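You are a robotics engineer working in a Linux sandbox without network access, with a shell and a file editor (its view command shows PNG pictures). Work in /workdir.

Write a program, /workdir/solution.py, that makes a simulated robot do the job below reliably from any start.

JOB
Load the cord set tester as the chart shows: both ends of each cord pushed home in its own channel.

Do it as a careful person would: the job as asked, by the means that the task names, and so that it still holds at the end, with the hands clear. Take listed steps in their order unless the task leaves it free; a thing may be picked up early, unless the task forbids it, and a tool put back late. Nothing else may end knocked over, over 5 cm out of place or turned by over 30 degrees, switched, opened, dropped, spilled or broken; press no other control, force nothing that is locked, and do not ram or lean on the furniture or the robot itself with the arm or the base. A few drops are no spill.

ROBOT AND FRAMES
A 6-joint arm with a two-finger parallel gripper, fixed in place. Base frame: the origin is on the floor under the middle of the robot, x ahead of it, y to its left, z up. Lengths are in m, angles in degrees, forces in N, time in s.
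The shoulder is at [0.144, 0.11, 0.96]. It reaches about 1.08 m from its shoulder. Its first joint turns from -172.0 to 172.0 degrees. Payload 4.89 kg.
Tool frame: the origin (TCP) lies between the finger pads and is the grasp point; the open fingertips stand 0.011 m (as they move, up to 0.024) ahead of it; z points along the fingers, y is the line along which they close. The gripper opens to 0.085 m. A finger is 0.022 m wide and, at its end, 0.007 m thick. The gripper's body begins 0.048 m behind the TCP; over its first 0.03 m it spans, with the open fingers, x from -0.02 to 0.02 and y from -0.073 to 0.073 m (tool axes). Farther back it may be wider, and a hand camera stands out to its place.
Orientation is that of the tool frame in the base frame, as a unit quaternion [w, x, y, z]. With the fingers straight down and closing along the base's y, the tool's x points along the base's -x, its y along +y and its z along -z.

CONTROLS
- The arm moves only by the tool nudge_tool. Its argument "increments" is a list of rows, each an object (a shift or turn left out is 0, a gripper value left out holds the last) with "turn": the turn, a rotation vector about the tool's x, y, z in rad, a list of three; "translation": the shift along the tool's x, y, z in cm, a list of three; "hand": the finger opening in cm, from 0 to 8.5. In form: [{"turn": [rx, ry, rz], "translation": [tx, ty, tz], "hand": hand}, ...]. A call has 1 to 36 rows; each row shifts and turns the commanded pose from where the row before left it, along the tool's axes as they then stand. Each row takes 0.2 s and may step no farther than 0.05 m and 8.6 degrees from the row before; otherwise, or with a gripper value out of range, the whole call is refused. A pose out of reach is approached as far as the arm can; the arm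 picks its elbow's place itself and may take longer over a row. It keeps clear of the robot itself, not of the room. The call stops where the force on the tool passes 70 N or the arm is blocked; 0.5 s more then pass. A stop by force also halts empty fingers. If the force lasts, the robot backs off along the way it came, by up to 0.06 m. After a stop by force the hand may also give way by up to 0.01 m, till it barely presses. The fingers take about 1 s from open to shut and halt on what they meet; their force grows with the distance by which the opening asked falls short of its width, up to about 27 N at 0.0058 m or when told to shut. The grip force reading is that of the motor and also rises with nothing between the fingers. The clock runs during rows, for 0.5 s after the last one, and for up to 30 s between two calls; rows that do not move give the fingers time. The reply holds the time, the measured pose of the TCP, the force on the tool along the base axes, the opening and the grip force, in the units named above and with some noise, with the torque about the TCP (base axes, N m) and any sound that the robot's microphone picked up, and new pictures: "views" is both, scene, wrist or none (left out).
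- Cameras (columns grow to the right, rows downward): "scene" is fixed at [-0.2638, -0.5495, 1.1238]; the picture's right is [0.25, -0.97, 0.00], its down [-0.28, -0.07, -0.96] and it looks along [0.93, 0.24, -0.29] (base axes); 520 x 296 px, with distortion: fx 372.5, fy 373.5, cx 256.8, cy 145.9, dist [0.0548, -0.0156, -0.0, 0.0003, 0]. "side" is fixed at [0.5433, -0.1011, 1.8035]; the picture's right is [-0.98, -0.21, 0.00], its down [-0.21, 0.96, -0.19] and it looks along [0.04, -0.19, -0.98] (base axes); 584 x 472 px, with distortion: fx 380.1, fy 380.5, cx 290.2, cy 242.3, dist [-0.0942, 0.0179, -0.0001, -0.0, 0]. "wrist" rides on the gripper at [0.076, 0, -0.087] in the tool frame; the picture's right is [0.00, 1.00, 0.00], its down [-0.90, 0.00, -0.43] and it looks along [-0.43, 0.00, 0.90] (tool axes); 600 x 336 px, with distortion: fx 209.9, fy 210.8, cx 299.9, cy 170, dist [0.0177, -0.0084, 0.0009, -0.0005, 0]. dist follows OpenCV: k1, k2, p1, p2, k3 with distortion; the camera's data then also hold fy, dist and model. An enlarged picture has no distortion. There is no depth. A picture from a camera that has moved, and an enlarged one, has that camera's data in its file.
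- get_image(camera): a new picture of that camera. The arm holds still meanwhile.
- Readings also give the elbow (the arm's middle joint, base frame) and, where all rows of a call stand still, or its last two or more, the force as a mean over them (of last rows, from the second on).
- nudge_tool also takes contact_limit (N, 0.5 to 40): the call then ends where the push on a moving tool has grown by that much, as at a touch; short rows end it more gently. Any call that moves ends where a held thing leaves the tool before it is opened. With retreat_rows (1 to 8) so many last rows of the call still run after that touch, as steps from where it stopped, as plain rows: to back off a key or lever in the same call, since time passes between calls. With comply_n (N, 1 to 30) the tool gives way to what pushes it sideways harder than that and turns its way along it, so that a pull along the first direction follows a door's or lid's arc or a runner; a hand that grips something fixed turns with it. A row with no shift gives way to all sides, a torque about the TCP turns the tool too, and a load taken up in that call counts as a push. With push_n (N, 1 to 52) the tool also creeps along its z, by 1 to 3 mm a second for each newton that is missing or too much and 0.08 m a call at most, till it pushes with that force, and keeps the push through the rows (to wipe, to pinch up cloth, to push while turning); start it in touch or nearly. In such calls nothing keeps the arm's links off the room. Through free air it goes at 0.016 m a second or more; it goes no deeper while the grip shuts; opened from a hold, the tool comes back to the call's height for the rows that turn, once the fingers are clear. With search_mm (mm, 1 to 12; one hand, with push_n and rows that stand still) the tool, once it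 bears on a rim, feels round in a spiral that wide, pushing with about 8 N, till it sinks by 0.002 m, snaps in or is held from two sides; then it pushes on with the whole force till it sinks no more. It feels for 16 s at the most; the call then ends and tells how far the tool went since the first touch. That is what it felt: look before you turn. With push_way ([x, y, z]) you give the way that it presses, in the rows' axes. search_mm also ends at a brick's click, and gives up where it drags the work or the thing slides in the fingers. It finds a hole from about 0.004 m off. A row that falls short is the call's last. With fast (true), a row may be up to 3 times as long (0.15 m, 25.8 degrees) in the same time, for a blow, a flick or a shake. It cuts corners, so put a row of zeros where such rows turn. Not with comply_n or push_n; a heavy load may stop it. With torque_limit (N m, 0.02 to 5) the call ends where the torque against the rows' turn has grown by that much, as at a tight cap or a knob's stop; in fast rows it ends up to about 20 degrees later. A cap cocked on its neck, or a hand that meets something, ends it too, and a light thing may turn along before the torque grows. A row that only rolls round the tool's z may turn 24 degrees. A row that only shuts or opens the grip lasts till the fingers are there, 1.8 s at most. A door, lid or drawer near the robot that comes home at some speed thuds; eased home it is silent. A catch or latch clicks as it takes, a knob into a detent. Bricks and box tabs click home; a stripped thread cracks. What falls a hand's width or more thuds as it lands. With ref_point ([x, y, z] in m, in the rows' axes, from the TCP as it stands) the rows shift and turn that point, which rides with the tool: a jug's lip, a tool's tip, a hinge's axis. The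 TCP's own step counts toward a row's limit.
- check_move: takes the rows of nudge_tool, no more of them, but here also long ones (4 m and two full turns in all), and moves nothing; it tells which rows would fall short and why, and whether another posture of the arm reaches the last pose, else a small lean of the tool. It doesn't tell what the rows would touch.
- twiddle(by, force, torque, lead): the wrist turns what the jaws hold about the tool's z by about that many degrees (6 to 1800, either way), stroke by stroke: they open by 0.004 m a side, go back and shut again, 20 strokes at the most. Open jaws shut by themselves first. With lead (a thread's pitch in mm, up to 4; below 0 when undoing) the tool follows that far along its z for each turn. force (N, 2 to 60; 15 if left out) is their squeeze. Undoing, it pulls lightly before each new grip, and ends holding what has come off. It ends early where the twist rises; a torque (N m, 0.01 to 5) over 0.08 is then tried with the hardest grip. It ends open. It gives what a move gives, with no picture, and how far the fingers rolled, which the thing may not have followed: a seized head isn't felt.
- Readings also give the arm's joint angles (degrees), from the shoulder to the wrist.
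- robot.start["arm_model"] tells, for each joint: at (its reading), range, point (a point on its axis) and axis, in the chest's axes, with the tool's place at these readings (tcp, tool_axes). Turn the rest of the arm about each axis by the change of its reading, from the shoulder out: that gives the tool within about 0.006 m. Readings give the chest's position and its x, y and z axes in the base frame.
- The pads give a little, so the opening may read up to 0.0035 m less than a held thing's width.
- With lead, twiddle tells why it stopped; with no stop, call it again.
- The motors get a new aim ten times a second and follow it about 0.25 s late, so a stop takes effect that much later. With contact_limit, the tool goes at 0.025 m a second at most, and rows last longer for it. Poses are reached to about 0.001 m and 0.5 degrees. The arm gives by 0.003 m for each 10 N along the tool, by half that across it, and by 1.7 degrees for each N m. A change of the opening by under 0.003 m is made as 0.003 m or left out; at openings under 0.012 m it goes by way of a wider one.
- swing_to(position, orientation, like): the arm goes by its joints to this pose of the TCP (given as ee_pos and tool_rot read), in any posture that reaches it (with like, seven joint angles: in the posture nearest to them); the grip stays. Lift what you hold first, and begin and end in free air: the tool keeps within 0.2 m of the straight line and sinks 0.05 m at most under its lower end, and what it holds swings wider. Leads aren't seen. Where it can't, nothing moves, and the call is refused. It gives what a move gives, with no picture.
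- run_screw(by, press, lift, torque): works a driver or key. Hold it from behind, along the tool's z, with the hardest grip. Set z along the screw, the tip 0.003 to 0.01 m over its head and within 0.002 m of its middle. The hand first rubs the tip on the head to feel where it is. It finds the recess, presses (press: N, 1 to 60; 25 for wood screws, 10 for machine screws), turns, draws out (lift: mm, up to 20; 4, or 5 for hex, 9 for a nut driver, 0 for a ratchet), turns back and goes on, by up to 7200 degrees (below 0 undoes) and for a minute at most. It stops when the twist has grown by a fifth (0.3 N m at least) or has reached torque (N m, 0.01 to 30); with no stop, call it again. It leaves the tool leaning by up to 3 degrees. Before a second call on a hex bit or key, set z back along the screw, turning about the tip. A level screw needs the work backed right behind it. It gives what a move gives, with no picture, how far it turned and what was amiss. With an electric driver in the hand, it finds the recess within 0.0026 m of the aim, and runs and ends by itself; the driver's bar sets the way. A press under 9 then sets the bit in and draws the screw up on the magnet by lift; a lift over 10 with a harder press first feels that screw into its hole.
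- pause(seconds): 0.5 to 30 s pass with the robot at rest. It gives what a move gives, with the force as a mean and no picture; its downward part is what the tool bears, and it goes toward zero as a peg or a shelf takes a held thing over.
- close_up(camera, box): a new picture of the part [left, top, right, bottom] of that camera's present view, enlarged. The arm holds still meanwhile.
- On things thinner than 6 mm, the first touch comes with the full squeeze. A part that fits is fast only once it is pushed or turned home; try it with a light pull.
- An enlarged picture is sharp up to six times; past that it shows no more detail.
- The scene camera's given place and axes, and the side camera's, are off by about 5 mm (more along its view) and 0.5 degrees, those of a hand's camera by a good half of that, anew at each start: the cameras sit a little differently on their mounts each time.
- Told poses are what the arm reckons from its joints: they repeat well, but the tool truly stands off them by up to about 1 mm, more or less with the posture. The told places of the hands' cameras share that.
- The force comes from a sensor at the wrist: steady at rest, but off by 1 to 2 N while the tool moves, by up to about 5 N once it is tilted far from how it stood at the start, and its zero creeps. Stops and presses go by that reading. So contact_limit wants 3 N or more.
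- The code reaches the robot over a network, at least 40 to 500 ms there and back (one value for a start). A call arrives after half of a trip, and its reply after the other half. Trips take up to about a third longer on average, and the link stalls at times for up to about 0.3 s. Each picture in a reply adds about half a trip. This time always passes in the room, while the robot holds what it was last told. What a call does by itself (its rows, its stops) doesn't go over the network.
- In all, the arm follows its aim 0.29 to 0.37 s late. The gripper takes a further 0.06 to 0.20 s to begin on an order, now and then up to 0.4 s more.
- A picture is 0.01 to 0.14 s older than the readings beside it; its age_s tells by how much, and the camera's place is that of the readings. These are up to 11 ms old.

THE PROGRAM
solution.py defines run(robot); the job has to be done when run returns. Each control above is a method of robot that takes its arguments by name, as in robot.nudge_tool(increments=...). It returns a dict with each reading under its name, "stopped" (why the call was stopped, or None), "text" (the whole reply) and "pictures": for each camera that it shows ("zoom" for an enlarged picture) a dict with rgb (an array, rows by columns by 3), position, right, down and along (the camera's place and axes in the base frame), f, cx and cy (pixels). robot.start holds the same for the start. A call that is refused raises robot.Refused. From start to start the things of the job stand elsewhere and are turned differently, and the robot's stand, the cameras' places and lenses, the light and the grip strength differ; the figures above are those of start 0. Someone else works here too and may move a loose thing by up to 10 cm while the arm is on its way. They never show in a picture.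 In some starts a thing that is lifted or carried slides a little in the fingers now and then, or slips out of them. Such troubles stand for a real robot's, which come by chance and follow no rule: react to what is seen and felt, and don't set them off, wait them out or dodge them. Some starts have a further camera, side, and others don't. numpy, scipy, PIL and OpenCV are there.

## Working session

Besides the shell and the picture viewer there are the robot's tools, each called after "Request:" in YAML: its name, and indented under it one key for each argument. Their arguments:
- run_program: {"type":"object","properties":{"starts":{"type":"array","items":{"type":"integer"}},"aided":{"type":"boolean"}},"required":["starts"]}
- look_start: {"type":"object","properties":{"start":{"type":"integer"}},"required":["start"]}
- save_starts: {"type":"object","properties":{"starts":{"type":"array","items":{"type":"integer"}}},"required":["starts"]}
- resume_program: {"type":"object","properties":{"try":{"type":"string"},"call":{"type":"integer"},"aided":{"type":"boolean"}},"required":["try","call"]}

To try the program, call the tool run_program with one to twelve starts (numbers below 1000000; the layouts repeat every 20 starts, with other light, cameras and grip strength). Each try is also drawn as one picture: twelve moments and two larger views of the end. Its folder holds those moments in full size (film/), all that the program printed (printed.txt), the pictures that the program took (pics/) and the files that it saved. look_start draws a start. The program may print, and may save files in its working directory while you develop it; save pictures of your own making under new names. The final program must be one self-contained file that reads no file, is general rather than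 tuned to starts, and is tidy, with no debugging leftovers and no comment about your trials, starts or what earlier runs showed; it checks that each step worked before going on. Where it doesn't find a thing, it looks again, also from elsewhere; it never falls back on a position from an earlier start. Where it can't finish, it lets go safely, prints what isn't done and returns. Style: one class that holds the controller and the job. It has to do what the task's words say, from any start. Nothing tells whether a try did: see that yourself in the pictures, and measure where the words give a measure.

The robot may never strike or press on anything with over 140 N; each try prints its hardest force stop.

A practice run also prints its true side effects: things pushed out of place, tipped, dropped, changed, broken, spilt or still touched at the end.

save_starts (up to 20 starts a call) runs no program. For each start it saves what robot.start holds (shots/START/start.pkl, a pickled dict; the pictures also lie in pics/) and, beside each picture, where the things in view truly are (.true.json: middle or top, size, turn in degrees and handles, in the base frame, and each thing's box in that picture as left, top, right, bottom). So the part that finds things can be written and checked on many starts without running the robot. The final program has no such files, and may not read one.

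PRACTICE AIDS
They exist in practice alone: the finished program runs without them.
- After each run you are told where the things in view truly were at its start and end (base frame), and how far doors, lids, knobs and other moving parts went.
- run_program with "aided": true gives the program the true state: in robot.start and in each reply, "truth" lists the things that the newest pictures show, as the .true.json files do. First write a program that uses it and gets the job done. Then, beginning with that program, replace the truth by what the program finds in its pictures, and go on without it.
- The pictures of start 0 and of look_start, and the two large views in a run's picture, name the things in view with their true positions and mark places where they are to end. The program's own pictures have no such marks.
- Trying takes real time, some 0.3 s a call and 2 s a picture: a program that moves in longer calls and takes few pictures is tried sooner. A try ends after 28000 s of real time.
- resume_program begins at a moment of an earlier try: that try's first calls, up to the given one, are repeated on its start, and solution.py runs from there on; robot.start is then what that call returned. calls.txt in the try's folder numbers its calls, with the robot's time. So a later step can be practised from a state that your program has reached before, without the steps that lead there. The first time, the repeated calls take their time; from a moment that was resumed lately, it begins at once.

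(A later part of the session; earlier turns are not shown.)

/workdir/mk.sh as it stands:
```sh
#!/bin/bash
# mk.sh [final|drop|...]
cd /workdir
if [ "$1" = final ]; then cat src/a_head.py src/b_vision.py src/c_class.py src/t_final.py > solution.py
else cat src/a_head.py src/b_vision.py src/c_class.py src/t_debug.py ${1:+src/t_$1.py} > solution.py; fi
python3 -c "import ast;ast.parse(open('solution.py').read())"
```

```bash
cd /workdir && sed -n 330,640p src/c_class.py; cat src/t_final.py src/t_debug.py
```

```text
            return False
        start, angles = self.aim_pos.copy(), self.angles
        foot = np.mean([end.middle + 0.02 * direction(end.heading) for end in cord.ends.values()], 0)
        top = np.array([foot[0], min(foot[1], -TOUCH_DOWN), start[2] + HANG - 0.02])
        lift = [(pos, angles) for pos in swing_path(start, top, 14)]
        high = (np.array([*top[:2], CARRY_HEIGHT]), angles)
        over = (np.array([place, -0.13, CARRY_HEIGHT]), np.array([final, 0, 0]))
        touch = np.array([place, -TOUCH_DOWN, HANG + 0.006])
        down = [(pos, over[1]) for pos in swing_path(np.array([place, -TOUCH_DOWN - 0.205, 0.028]), touch, 14)[-2::-1]]
        down.append((np.array([place, -TOUCH_DOWN - 0.205, 0.028]), over[1]))
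        care = {"contact_limit": 12} if start[1] > -LOOP_REACH else {}
        held = (self.follow(lift + self.line(lift[-1], high, 0.025) + self.line(high, over, 0.03, eased=True), **care)
                and self.follow(self.line(over, (touch, over[1]), 0.02, eased=True))
                and self.follow(down))
        if not held:
            self.set_down()
        self.let_go(LOOP_OPENING)
        return held

    def stretch_out(self, colour, place):
        """Lift a muddled cord by an end that lies near `place`, and lay it out flat along the tester."""
        seen = self.look_down(place[0], -place[1], 0.19, 5)
        mask = mask_of(seen, colour)
        ends = [end for end in (find_end(seen, mask, kind) for kind in END_SIZE) if end]
        for opening, end in itertools.product((0.044, 0.032, 0.075), sorted(ends, key=lambda end: end.middle[1])):
            angles = np.array([wrap(2 * end.heading) / 2, 0, 0])
            together = [other.middle for other in ends if np.linalg.norm(other.middle - end.middle) < opening - 0.025]
            if self.lower_onto(np.array([*np.mean(together, 0)[:2], 0.028]), angles, opening):
                if 0.012 < self.set_hand(0) < 0.052:
                    break
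                self.let_go(opening)
        else:
            return
        to_left = sum((other.middle - end.middle) @ direction(end.heading + np.pi / 2) for other in ends)
        way = np.copysign(1, to_left) * RIGHT  # the cord's own bend then bows it away from the tester
        reversed_by = end.heading - angles[0]
        level = np.array([wrap(heading_of(way) - reversed_by), 0, 0])
        raised = level + [0, np.radians(40) * np.cos(reversed_by), 0]
        if 0.027 < self.reply["opening"] < 0.041:  # both ends are held on edge, and so is the loop: tip it over
            level[2] = -np.copysign(np.radians(55), level[0])
        touches = [np.array([x, -0.195, LONG_HANG]) - 0.15 * way for x in np.arange(-0.15, 0.2, 0.02)]
        touch = min(touches, key=lambda pos: (not self.reaches(pos + 0.06 * UP, raised),
                                              abs((pos + 0.15 * way - place)[0])))
        release = touch + 0.32 * way + (0.047 - LONG_HANG) * UP
        stops = [(self.aim_pos, angles), self.within_reach(self.aim_pos + 0.27 * UP, [angles[0], *raised[1:]]),
                 self.within_reach(touch + 0.06 * UP, raised), self.within_reach(touch, raised)]
        lift = [pose for pair in zip(stops, stops[1:]) for pose in self.line(*pair, 0.025, eased=True)]
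        down = zip([*swing_path(release, touch, 20)[-2::-1], release], np.linspace(raised, level, 20))
        if not (self.follow(lift, contact_limit=12) and self.follow(list(down))):
            self.set_down()
        self.set_hand(opening)
        self.go(self.aim_pos - 0.04 * self.aim_axes[:, 2], step=0.015)
        self.rise()

    # ---- plugging in

    def home(self, colour, kind):
        """Where the middle of an end's body is once it is pushed home."""
        return np.array([self.lanes[colour] + SOCKET_OFFSET[kind], -END_SIZE[kind][1] / 2, SOCKET_HEIGHT])

    def filled_lanes(self, *but):
        """The lanes in which some cord, other than those named, is plugged in."""
        return [lane for colour, lane in self.lanes.items() if self.seated[colour] and colour not in but]

    def find_in_lane(self, colour):
        """The next end to plug in, if the cord's loose ends lie fairly in front of their sockets; else None."""
        seen = self.look_down(self.lanes[colour], 0.115, 0.17, 9)
        mask = mask_of(seen, colour)
        for kind in self.seated[colour]:
            shadow = end_shadow(seen, kind, self.home(colour, kind), 0, seen.grid[0, 0], mask.shape)
            mask[cv2.dilate(shadow, disk(3)) > 0] = 0
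        ends = [find_end(seen, mask, kind) for kind in ("connector", "plug") if kind not in self.seated[colour]]
        for end in ends:
            if not end or abs(end.heading) > np.radians(70) or abs(end.middle - self.home(colour, end.kind))[0] > 0.08:
                return None
            if any(abs(end.middle[0] - lane) < 0.055 for lane in self.filled_lanes(colour)):
                return None
        return ends[-1] if len(ends) == 1 or ends[0].middle[0] > ends[1].middle[0] + 0.02 else None

    def held_end(self):
        """Where the middle of the held end's body is, by the arm's reckoning."""
        pos, axes = self.tool_pose()
        return pos + axes @ self.grip

    def holding_at(self, middle):
        """The tool pose that has the held end level and square to the tester, with its middle at that place."""
        angles = np.array([0, self.level_lean, 0])
        return middle - tool_axes(*angles) @ self.grip, angles

    def take_end(self, kind, middle, heading):
        """Grip an end by the sides of its body."""
        above = END_GRIP_HEIGHT - END_SIZE[kind][2] / 2
        pos = middle + above * UP - (0.001 + above * np.tan(END_LEAN)) * direction(heading)
        if not self.lower_onto(pos, np.array([heading, END_LEAN, 0]), END_OPENING, parting=True):
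            return False
        if abs(self.set_hand(0) - END_SIZE[kind][0]) > 0.0022:
            self.let_go(END_OPENING)
            return False
        pos, axes = self.tool_pose()
        self.grip, self.level_lean = axes.T @ (middle - pos) * [1, 0, 1], END_LEAN
        return True

    def gauge_grip(self, colour, end):
        """See how the end just gripped sits in the fingers; False, with it let go, if it isn't alone there."""
        view = self.look_close(end.middle, 190)
        fit = fit_lying_end(view, end.kind, self.held_end(), end.heading)
        if fit is None or crossed_by_cord(view, colour, end.kind, fit[0], end.heading):
            self.let_go(END_OPENING)
            return False
        pos, axes = self.tool_pose()
        self.grip, self.level_lean = axes.T @ (fit[0] - pos), END_LEAN - fit[1]
        return True

    def bring_to_socket(self, colour, kind):
        ready = self.holding_at(self.home(colour, kind) - STAND_OFF * AHEAD)
        lifted = (np.array([*self.aim_pos[:2], ready[0][2]]), self.angles)
        square = (np.array([ready[0][0], min(ready[0][1], lifted[0][1] + 0.02), ready[0][2]]), ready[1])
        return self.follow(self.line((self.aim_pos, self.angles), lifted, 0.011) + self.line(lifted, square, 0.015)
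                           + self.line(square, ready, 0.015))

    def take_aim(self, colour, kind):
        """Where to push the held end to, from one picture of it and its socket. None if it has slipped."""
        home, held = self.home(colour, kind), self.held_end()
        view = self.look_close(held + 0.008 * AHEAD, 190)
        slip, socket = end_shift(view, kind, held, 45), socket_shift(view, self.lanes[colour], kind)
        if slip is None or np.linalg.norm(slip) > 0.0015:
            return None
        return home if socket is None else home + (socket - slip) * RIGHT

    def ease_off(self):
        """Stop pushing: command the pose that the tool has."""
        self.aim_pos, self.aim_axes = self.tool_pose()
        self.follow([(self.aim_pos, self.angles)])

    def push_home(self, colour, kind):
        """Ease the held end's pins into their socket and push it home. True once it is there."""
        for aside, up in ((0, 0), (0, 0.0013), (0, -0.0013), (0.0012, 0), (-0.0012, 0)):
            aim = self.take_aim(colour, kind)
            if aim is None or not self.go(*self.holding_at(aim + [aside, -0.019, up]), step=0.005):
                return False
            entered = self.go(*self.holding_at(aim + [aside, -0.0105, up]), step=0.002, contact_limit=13, pressing=True)
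            if entered and self.held_end()[1] > aim[1] - 0.0127:
                self.go(*self.holding_at(aim + [aside / 2, 0.007, up / 2]), step=0.002, contact_limit=28, pressing=True)
                snapped = "snap" in str(self.reply.get("heard"))
                all_the_way = self.held_end()[1] > aim[1] - 0.002
                self.ease_off()
                return snapped or all_the_way and self.seat_gap(colour, kind) < 0
            self.ease_off()
            self.go(*self.holding_at(aim - STAND_OFF * AHEAD), step=0.006)
        return False

    def put_back(self, colour, kind):
        """Draw the held end away from its socket and set it down on the table."""
        away = self.home(colour, kind) - 0.06 * AHEAD
        if self.reply["opening"] > 0.012 and self.go(*self.holding_at(away), step=0.005):
            self.go(*self.holding_at(np.array([*away[:2], END_SIZE[kind][2] / 2 + 0.002])), step=0.007, contact_limit=6)
        self.let_go(END_OPENING)

    def seat_gap(self, colour, kind):
        """How far an end stands out of its socket; infinite if it isn't seen there."""
        home = self.home(colour, kind)
        shift = end_shift(self.look_close(home, 170), kind, home, 45)
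        return np.inf if shift is None or abs(shift[0]) > 0.003 or shift[1] > 0.0025 else -shift[1]

    def inspect(self, colour, kind):
        """Look at a socket from above, and if need be from in front, and note whether its end is home.

        Gives how far the end stands out.
        """
        gap = np.inf
        for back, lean in ((0.035, 0), (0.07, 20)):
            if gap > SEATED_GAP:
                self.travel_near(self.home(colour, kind) + [0, -back, 0.09], np.radians([0, lean, 0]), WIDE_OPEN)
                gap = min(gap, self.seat_gap(colour, kind))
        self.seated[colour] = self.seated[colour] - {kind} if gap > SEATED_GAP else self.seated[colour] | {kind}
        return gap

    def plug_end(self, colour, end):
        """Take an end, push it home and see that it stays there; else put it back. False if it couldn't be taken."""
        if not (self.take_end(end.kind, end.middle, end.heading) and self.gauge_grip(colour, end)):
            return False
        if self.bring_to_socket(colour, end.kind) and self.push_home(colour, end.kind):
            self.set_hand(END_OPENING)
            if self.seat_gap(colour, end.kind) < SEATED_GAP:
                self.seated[colour].add(end.kind)
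            else:
                self.inspect(colour, end.kind)
            self.rise()
        else:
            self.put_back(colour, end.kind)
        return True

    def plug_in(self, colour):
        """Push both ends of a cord that lies in its lane home; if that fails, leave it loose to be laid anew."""
        misses = 0
        for _ in range(8):
            end = self.find_in_lane(colour)
            if end is None:
                break
            misses = 0 if self.plug_end(colour, end) else misses + 1
            if len(self.seated[colour]) == len(END_SIZE):
                return
            if misses == 2:
                break
        self.unplug(colour)

    def unplug(self, colour):
        """Draw out whichever ends of a cord are in their sockets, be it only part way."""
        for kind in END_SIZE:
            gap = self.inspect(colour, kind)
            if gap < np.inf and self.take_end(kind, self.home(colour, kind) - max(gap, 0) * AHEAD, 0):
                self.put_back(colour, kind)
                self.inspect(colour, kind)

    # ---- the job

    def undone(self):
        return [f"{colour} {kind}" for colour in COLOURS for kind in END_SIZE if kind not in self.seated[colour]]

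    def advance(self):
        """Take the job one step on: finish a cord that is half plugged in, or else move a loose one."""
        begun = [colour for colour in COLOURS if len(self.seated[colour]) == 1]
        if begun:
            self.plug_in(begun[0])
            return
        cords, places = self.survey([colour for colour in COLOURS if not self.seated[colour]])
        if not places:
            raise RuntimeError("no loose cord is to be seen on the table")
        muddled = [colour for colour in places if colour not in cords or self.fumbles[colour] > 1]
        if muddled and not (self.stretched and cords):
            self.stretched = min(muddled, key=lambda colour: colour == self.stretched)
            self.fumbles[self.stretched] = 0
            self.stretch_out(self.stretched, places[self.stretched])
        else:
            self.stretched = None
            self.move_cord(*self.next_move(cords), cords)

    def move_cord(self, colour, place, cords):
        """Carry a cord to a place, and plug it in if that is its lane; one that is laid anew goes a little aside."""
        in_lane = place == self.lanes[colour]
        aside = (0, -0.018, 0.018)[self.lays[colour] % 3] if in_lane else 0
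        if not self.carry(cords[colour], place + aside, [cord for cord in cords.values() if cord.colour != colour]):
            self.fumbles[colour] += 1
            return
        self.fumbles[colour] = 0
        self.parked.add(colour)
        if in_lane:
            self.parked.clear()
            self.lays[colour] += 1
            self.plug_in(colour)

    def all_home(self):
        """Look at every socket once more, and push back any end that has come part way out."""
        for colour, kind in itertools.product(self.lanes, END_SIZE):
            home, gap = self.home(colour, kind), self.inspect(colour, kind)
            if SEATED_GAP < gap < np.inf and self.take_end(kind, home - gap * AHEAD, 0):
                self.go(*self.holding_at(home + 0.007 * AHEAD), step=0.002, contact_limit=28, pressing=True)
                self.ease_off()
                self.let_go(END_OPENING)
                self.inspect(colour, kind)
        return not self.undone()

    def work(self):
        """Go on till every end has been seen home in one last round. False if it doesn't come to that."""
        if not self.lanes:
            self.find_tester()
            self.table = table_edges(self.look_along_table())
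            self.lanes = self.consult_chart()
        for _ in range(40):
            if not self.undone() and self.all_home():
                return True
            self.advance()
        return False

    def stand_clear(self):
        """Set down whatever the hand holds, let go and raise the hand, giving way to any cord that it is caught on."""
        self.adopt_pose()
        self.set_down()
        self.set_hand(END_OPENING)
        pulls = []
        while not self.go(*self.within_reach([*self.aim_pos[:2], CARRY_HEIGHT], self.angles * RIGHT), contact_limit=8):
            pulls.append(direction(heading_of(self.reply["force"]) - self.turn))
            if len(pulls) > 5:
                return
            self.go(np.array([*(self.aim_pos + 0.08 * pulls[0])[:2], TRAVEL_HEIGHT]), contact_limit=20)

    def load(self):
        """Do the job. After any trouble, let go and take it up again, a few times; then tell what isn't done."""
        done = False
        for _ in range(5):
            try:
                done = self.work()
                break
            except Exception as trouble:
                print(f"Interrupted: {trouble}")
            finally:
                self.stand_clear()
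        if done:
            print("All cords are plugged in.")
        else:
            print("Not done: " + (", ".join(self.undone()) or "the last check of the sockets"))


def run(robot):
    CordLoader(robot).load()


import pickle as _pk, sys as _sys, time as _time, traceback as _tb
_LOG=[]; _OUT=[]
def _p(*a):
    _OUT.append(' '.join(str(x) for x in a))
def _instrument(j):
    np.set_printoptions(suppress=True,precision=1,linewidth=200)
    vo=j.view_of
    def view_of(picture,camera):
        v=vo(picture,camera); f=_sys._getframe(2); names=[]
        while f and len(names)<4: names.append(f.f_code.co_name); f=f.f_back
        d=dict(vars(v)); d['image']=cv2.imencode('.png',d['image'].astype(np.uint8))[1]
        _LOG.append(dict(view=d,who=names,t=j.reply['t'],pose=j.tool_pose(),grip=None if j.grip is None else j.grip.copy(),ctx=dict(_CTX),opening=j.reply['opening']))
        return v
    j.view_of=view_of
    _CTX={}
    nt=j.robot.nudge_tool
    class Rb:
        def __getattr__(s,k): return getattr(rob,k)
        def nudge_tool(s,**k):
            r=nt(**k)
            if r['stopped'] or r.get('heard') or k.get('contact_limit',0)>10:
                _p('     t%.0f'%r['t'],'stop:',str(r['stopped'])[8:60],'heard:',r.get('heard'),'F',rotation(-j.turn*UP)@r['force'],'open',r['opening'],'y %.1f'%(j.held_end()[1]*1000 if 0 else ((lambda w,x,y,z:(rotation(-j.turn*UP)@(r['ee_pos']-j.origin+Rotation.from_quat([x,y,z,w]).as_matrix()@j.grip))[1]*1000+15)(*r['tool_rot']) if j.grip is not None else 0)))
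            return r
    rob=j.robot; j.robot=Rb()
    def fmt(x):
        if isinstance(x,SimpleNamespace):
            if hasattr(x,'colour'): return x.colour
            if hasattr(x,'middle'): return '%s %s %.0f° s%.2f'%(x.kind,x.middle*1000,np.degrees(x.heading),x.score)
        if isinstance(x,dict): return list(x)
        if isinstance(x,(list,tuple)): return [fmt(y) for y in x]
        if isinstance(x,np.ndarray): return x*1000
        if isinstance(x,float): return round(float(x),4)
        return x
    def spy(name):
        m=getattr(j,name)
        def w(*a,**k):
            if a and isinstance(a[0],str) and a[0] in COLOURS: _CTX['colour']=a[0]; _CTX['kind']=a[1] if len(a)>1 else None
            r=m(*a,**k); _p('t%.0f'%j.reply['t'],name,fmt(a[:2]) if name not in('next_move','survey','take_loop','shortfall') else '','->',fmt(r),'open %.1f'%(j.reply['opening']*1000) if name.startswith('take') else 'pitch %.1f grip %s'%(np.degrees(END_LEAN-j.level_lean),j.grip*1000) if name=='gauge_grip' else ''); return r
        setattr(j,name,w)
    for fn in ('end_shift','socket_shift'):
        def mk(fn,f=globals()[fn]):
            def w(*a):
                r=f(*a); _p('      ',fn,_sys._getframe(1).f_code.co_name,None if r is None else r[:2]*1000); return r
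            return w
        globals()[fn]=mk(fn)
    for n in _SPY:
        if hasattr(j,n): spy(n)
_SPY='calibrate consult_chart survey next_move take_loop carry find_in_lane take_end push_home put_back unplug inspect stretch_out gauge_grip'.split()
def _hook(j): pass
def _guard(j):
    w=j.work
    def work():
        try: return w()
        except Exception: _p(_tb.format_exc()); raise
    j.work=work
def run(robot):
    j=CordLoader(robot); _instrument(j); _hook(j); _guard(j)
    try: j.load()
    except Exception: _p(_tb.format_exc()); print(_tb.format_exc()[-600:])
    _p('seated',j.seated,'table',j.table,'err',j.camera_error*1000,'origin',j.origin.round(4).tolist())
    open('log.txt','w').write('\n'.join(_OUT)+'\n')
    _pk.dump(dict(log=_LOG,origin=j.origin,turn=j.turn,err=j.camera_error),open('log.pkl','wb'))
```

Request:
resume_program:
  try: "029_start311"
  call: 181

```text
start 311: the program ran to its end; ended at 615 s after 78 calls; force stops 0; side effects: none; picture: runs/030_start311/film.png
truly, at the start (base frame, m): white cord middle [0.472, -0.227, 0.744]; white plug middle [0.584, -0.255, 0.749], turned -112.0 degrees; white connector middle [0.548, -0.307, 0.749], turned -121.0 degrees; orange cord middle [0.444, -0.281, 0.745]; orange plug middle [0.527, -0.356, 0.749], turned -146.0 degrees; orange connector middle [0.48, -0.391, 0.748], turned -155.0 degrees; black cord middle [0.74, 0.051, 0.744]; black plug middle [0.804, -0.042, 0.749], turned -153.0 degrees; black connector middle [0.747, -0.062, 0.748], turned -161.0 degrees; red cord middle [0.313, -0.37, 0.744]; red plug middle [0.386, -0.456, 0.749], turned -146.0 degrees; red connector middle [0.331, -0.481, 0.748], turned -154.0 degrees; yellow cord middle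 [0.571, -0.101, 0.744]; yellow plug middle [0.678, -0.136, 0.749], turned -125.0 degrees; yellow connector middle [0.645, -0.186, 0.748], turned -133.0 degrees
truly, at the end (base frame, m): white cord middle [0.75, -0.092, 0.761]; white plug middle [0.841, -0.151, 0.78], turned -135.0 degrees; white connector middle [0.802, -0.19, 0.78], turned -135.0 degrees; orange cord middle [0.655, -0.186, 0.763]; orange plug middle [0.753, -0.239, 0.78], turned -135.0 degrees; orange connector middle [0.713, -0.279, 0.78], turned -135.0 degrees; black cord middle [0.821, 0.098, 0.744]; black plug middle [0.93, 0.054, 0.749], turned -125.0 degrees; black connector middle [0.869, -0.008, 0.748], turned -134.0 degrees; red cord middle [0.191, -0.532, 0.744]; red plug middle [0.296, -0.582, 0.749], turned -126.0 degrees; red connector middle [0.236, -0.64, 0.748], turned -138.0 degrees; yellow cord middle [0.388, -0.454, 0.761]; yellow plug middle [0.488, -0.505, 0.78], turned -135.0 degrees; yellow connector middle [0.448, -0.544, 0.78], turned -135.0 degrees; loading chart middle [0.88, -0.535, 0.873], turned -135.0 degrees
All cords are plugged in.
```

```bash
cd /workdir && python3 tmp/seq.py 030; cat runs/030_start311/log.txt | head -80
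```

```text
030_start311 | 492:STRETCH-w | 502:w-0.25 + +
t421 survey  -> [['white', 'black', 'red'], ['white', 'black', 'red']] 
     t437 stop: in row 11: the force on the tool changed by as much  heard: None F [ 0.3 -0.4  2.5] open 0.0448 y 0.0
     t446 stop: in row 11: the force on the tool changed by as much  heard: None F [-1.1  0.4  2.7] open 0.0448 y 0.0
     t479 stop:  heard: None F [-0.1  0.4  1. ] open 0.0208 y 0.0
     t482 stop:  heard: None F [-0.1  0.2  1.5] open 0.0208 y 0.0
t492 stretch_out ['white', array([-218.2,  -81.9,    2.3])] -> None 
t502 survey  -> [['white', 'black', 'red'], ['white', 'black', 'red']] 
t502 next_move  -> ['white', -0.25] 
t517 take_loop  -> 1.5708 open 2.7
t541 carry ['white', -0.25] -> True 
t545 find_in_lane ['white'] -> plug [-288.8  -98.5    9. ] 2° s0.94 
t557 take_end ['plug', array([-288.8,  -98.5,    9. ])] -> True open 24.0
t557 gauge_grip ['white', 'plug [-288.8  -98.5    9. ] 2° s0.94'] -> True pitch -0.5 grip [-2.3  0.3 18.5]
       end_shift take_aim [0.2 0.3]
       socket_shift take_aim [0.3 0.8]
     t565 stop:  heard: None F [ 1.  -2.4  1.3] open 0.024 y -11.0
     t568 stop:  heard: snap F [  3.7 -18.    3.8] open 0.024 y 1.1
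t569 push_home ['white', 'plug'] -> True 
       end_shift seat_gap [-0.1  0.8]
t576 find_in_lane ['white'] -> connector [-200.4  -89.5    8. ] -28° s0.94 
t588 take_end ['connector', array([-200.4,  -89.5,    8. ])] -> True open 21.2
t588 gauge_grip ['white', 'connector [-200.4  -89.5    8. ] -28° s0.94'] -> True pitch 0.5 grip [-0.8  0.4 19.4]
       end_shift take_aim [-0.3  0.3]
       socket_shift take_aim [-0.1 -0.3]
     t596 stop:  heard: None F [ 0.4 -2.2  1. ] open 0.0212 y -10.8
     t599 stop:  heard: snap F [  3.  -19.7   4.9] open 0.0212 y 0.3
t600 push_home ['white', 'connector'] -> True 
       end_shift seat_gap [-0.3  1.1]
seated {'white': {'plug', 'connector'}, 'orange': {'plug', 'connector'}, 'black': set(), 'red': set(), 'yellow': {'plug', 'connector'}} table namespace(left=-0.616, right=0.527, front=-0.295) err [ 6.1  2.7  3.   2.6 -2.   8.1] origin [0.6546, -0.3565, 0.7402]
```

View /workdir/runs/030_start311/film.png

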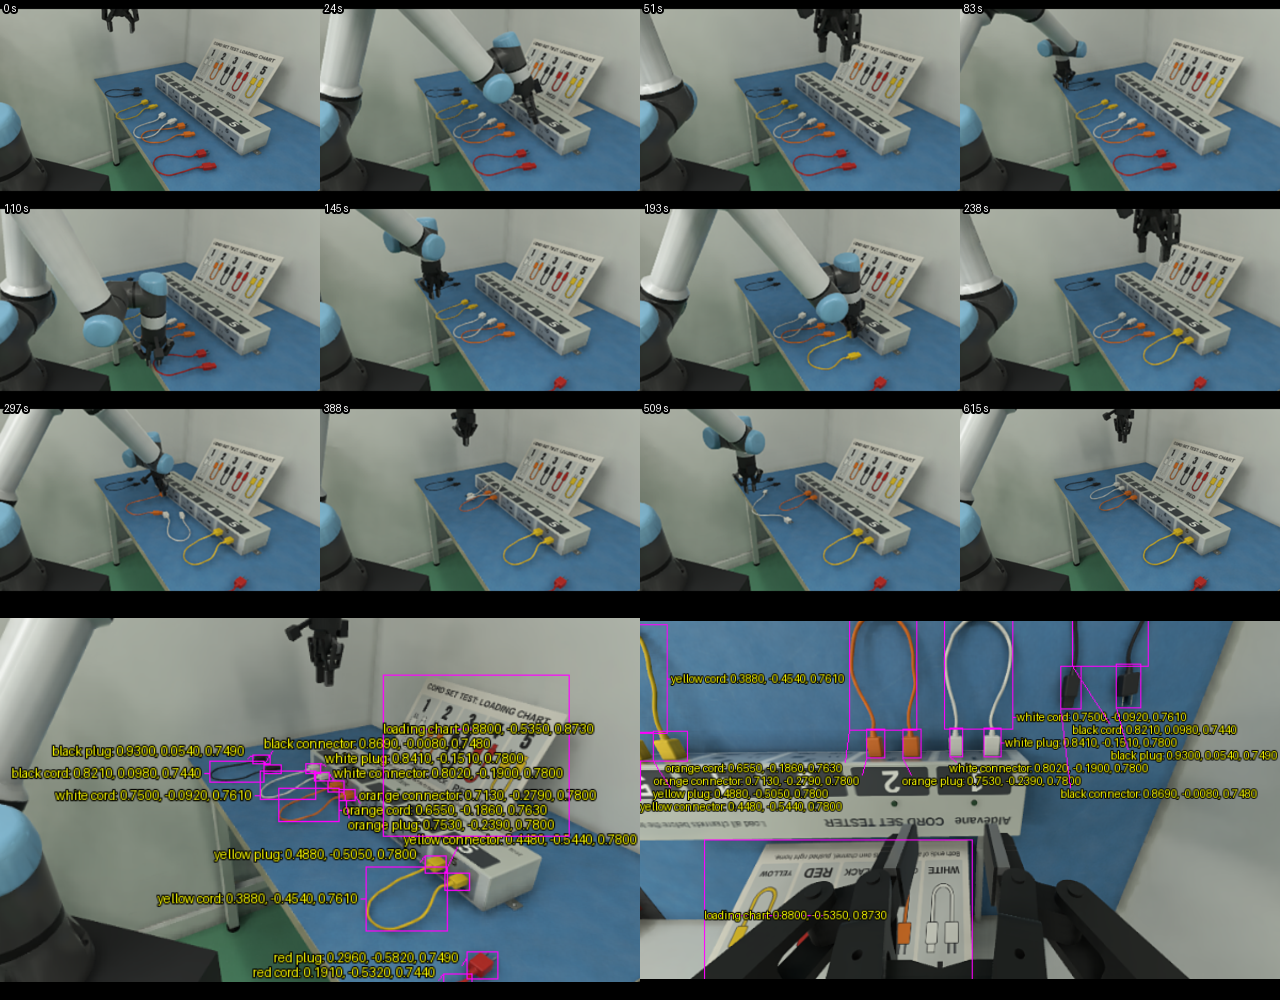

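```bash
cd /workdir && cp -r src src_v5 && ./mk.sh final && awk 'length>120{print FILENAME": "FNR": "length}' solution.py; python3 -m pyflakes solution.py 2>&1 | head; python3 - <<'E'
import ast,re
s=open('solution.py').read()
t=ast.parse(s)
names=[]
for n in ast.walk(t):
    if isinstance(n,ast.FunctionDef): names.append(n.name)
for n in t.body:
    if isinstance(n,ast.Assign):
        for x in ast.walk(n.targets[0]):
            if isinstance(x,ast.Name): names.append(x.id)
    if isinstance(n,(ast.Import,ast.ImportFrom)):
        for a in n.names: names.append(a.asname or a.name)
for n in set(names):
    if len(re.findall(r'\b'+n+r'\b',s))<2: print('unused',n)
for a in set(re.findall(r'self\.(\w+) =',s)):
    if len(re.findall(r'self\.'+a+r'\b',s))<2: print('attr',a)
print(len(s.splitlines()))
E
grep -n -B1 -A1 -Pzo '\n\n\n\n[^\n]*' solution.py | head; cat src/t_final.py
```

```text
python3.13: No module named pyflakes
unused __init__
1205
1:



def palette(gain):

def run(robot):
    CordLoader(robot).load()
```

```bash
cd /workdir && python3 - <<'E'
import re
p='src/b_vision.py'
s=open(p).read()
print(repr(s[:40]), repr(open('src/a_head.py').read()[-60:]), repr(s[-30:]), repr(open('src/c_class.py').read()[:30]), repr(open('src/c_class.py').read()[-30:]), repr(open('src/t_final.py').read()))
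open(p,'w').write('\n\n'+s.lstrip('\n').rstrip('\n')+'\n')
p='src/a_head.py'; s=open(p).read(); open(p,'w').write(s.rstrip('\n')+'\n')
p='src/c_class.py'; s=open(p).read(); open(p,'w').write('\n\n'+s.strip('\n')+'\n')
E
./mk.sh final && python3 - <<'E'
import re
s=open('/workdir/solution.py').read()
print(len(re.findall(r'\n\n\n\n',s)), len(re.findall(r'[^\n]\n\n?(def|class) ',s)), len(re.findall(r' +\n',s)))
print([l for l in s.splitlines() if '#' in l])
E
grep -n "open(\|pickle\|truth\|import" solution.py
```

```text
'\n\ndef palette(gain):\n    """Pairs of a s' 'ians(np.arange(-1.5, 1.6, 0.25))), key=lambda fit: fit[0])\n\n' 'lace), *rest]\n    return None\n' '\nclass CordLoader:\n    """Hold' ' last check of the sockets"))\n' '\n\ndef run(robot):\n    CordLoader(robot).load()\n'
0 0 0
['CELL = 0.001  # of the maps of the table', '# The tester.', 'SEATED_GAP = 0.001  # the most that an end which is home may seem to stand out', 'SOCKET_MARKS = {  # dark rectangles: middle across, middle up, width, height', '# The cords.', 'END_PINS = {  # middle across, size', 'LOOP_REACH = 0.2  # how far from the tester the loop of a plugged cord may stand', 'PARKED_SPAN = 0.117  # least distance between the middles of two cords laid side by side', 'SHADES = {  # colour, with the least and most light on it', '# The hand.', 'CLEAR_ROWS = 195  # rows of the wrist picture that the open fingers leave free', "HANG, CARRY_HEIGHT = 0.229, 0.31  # how far a cord hangs below the tool, and the tool's height then", 'LONG_HANG = 0.41  # how far a cord hangs below the tool when it is held by an end', "TOUCH_DOWN = 0.06  # how far from the tester a hanging cord's ends are set on the table", 'STAND_OFF = 0.029  # from home to where a held end is checked before it goes in', '        top += np.indices(top.shape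).sum(0) % 2  # keeps blank areas from matching anything', '        if with_cord:  # the cord that leaves the boot tells the back from the front', '    if colour not in VIVID:  # the rim of a vivid cord can pass for black or white', '    if course_of(cells)[1][-1] < 0.8 * CORD_LENGTH:  # it touches itself: go by way of its farthest point', '    order = sorted(places, key=lambda colour: -places[colour][0])  # the wrist camera sees the chart upside down', '        self.parked = set()  # cords set aside since one was last laid in its lane', '        self.lays = dict.fromkeys(COLOURS, 0)  # how often each was laid in its lane', '        self.fumbles = dict.fromkeys(COLOURS, 0)  # how often in a row each could not be carried', '        self.stretched = None  # the cord that the last step stretched out', "        self.grip = None  # a held end's middle in the tool's axes", "        self.level_lean = END_LEAN  # the tool's lean at which that end is level", '    # ---- readings', '    # ---- pictures', '    # ---- motion', '    # ---- the tester', '    # ---- the cords on the table', '    # ---- carrying a cord by the middle of its loop', "        way = np.copysign(1, to_left) * RIGHT  # the cord's own bend then bows it away from the tester", '        if 0.027 < self.reply["opening"] < 0.041:  # both ends are held on edge, and so is the loop: tip it over', '    # ---- plugging in', '    # ---- the job']
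6:import itertools
7:from types import SimpleNamespace
9:import cv2
10:import numpy as np
11:from scipy import ndimage
12:from scipy.optimize import least_squares
13:from scipy.sparse import coo_matrix
14:from scipy.sparse.csgraph import dijkstra
15:from scipy.spatial import cKDTree
16:from scipy.spatial.transform import Rotation
```

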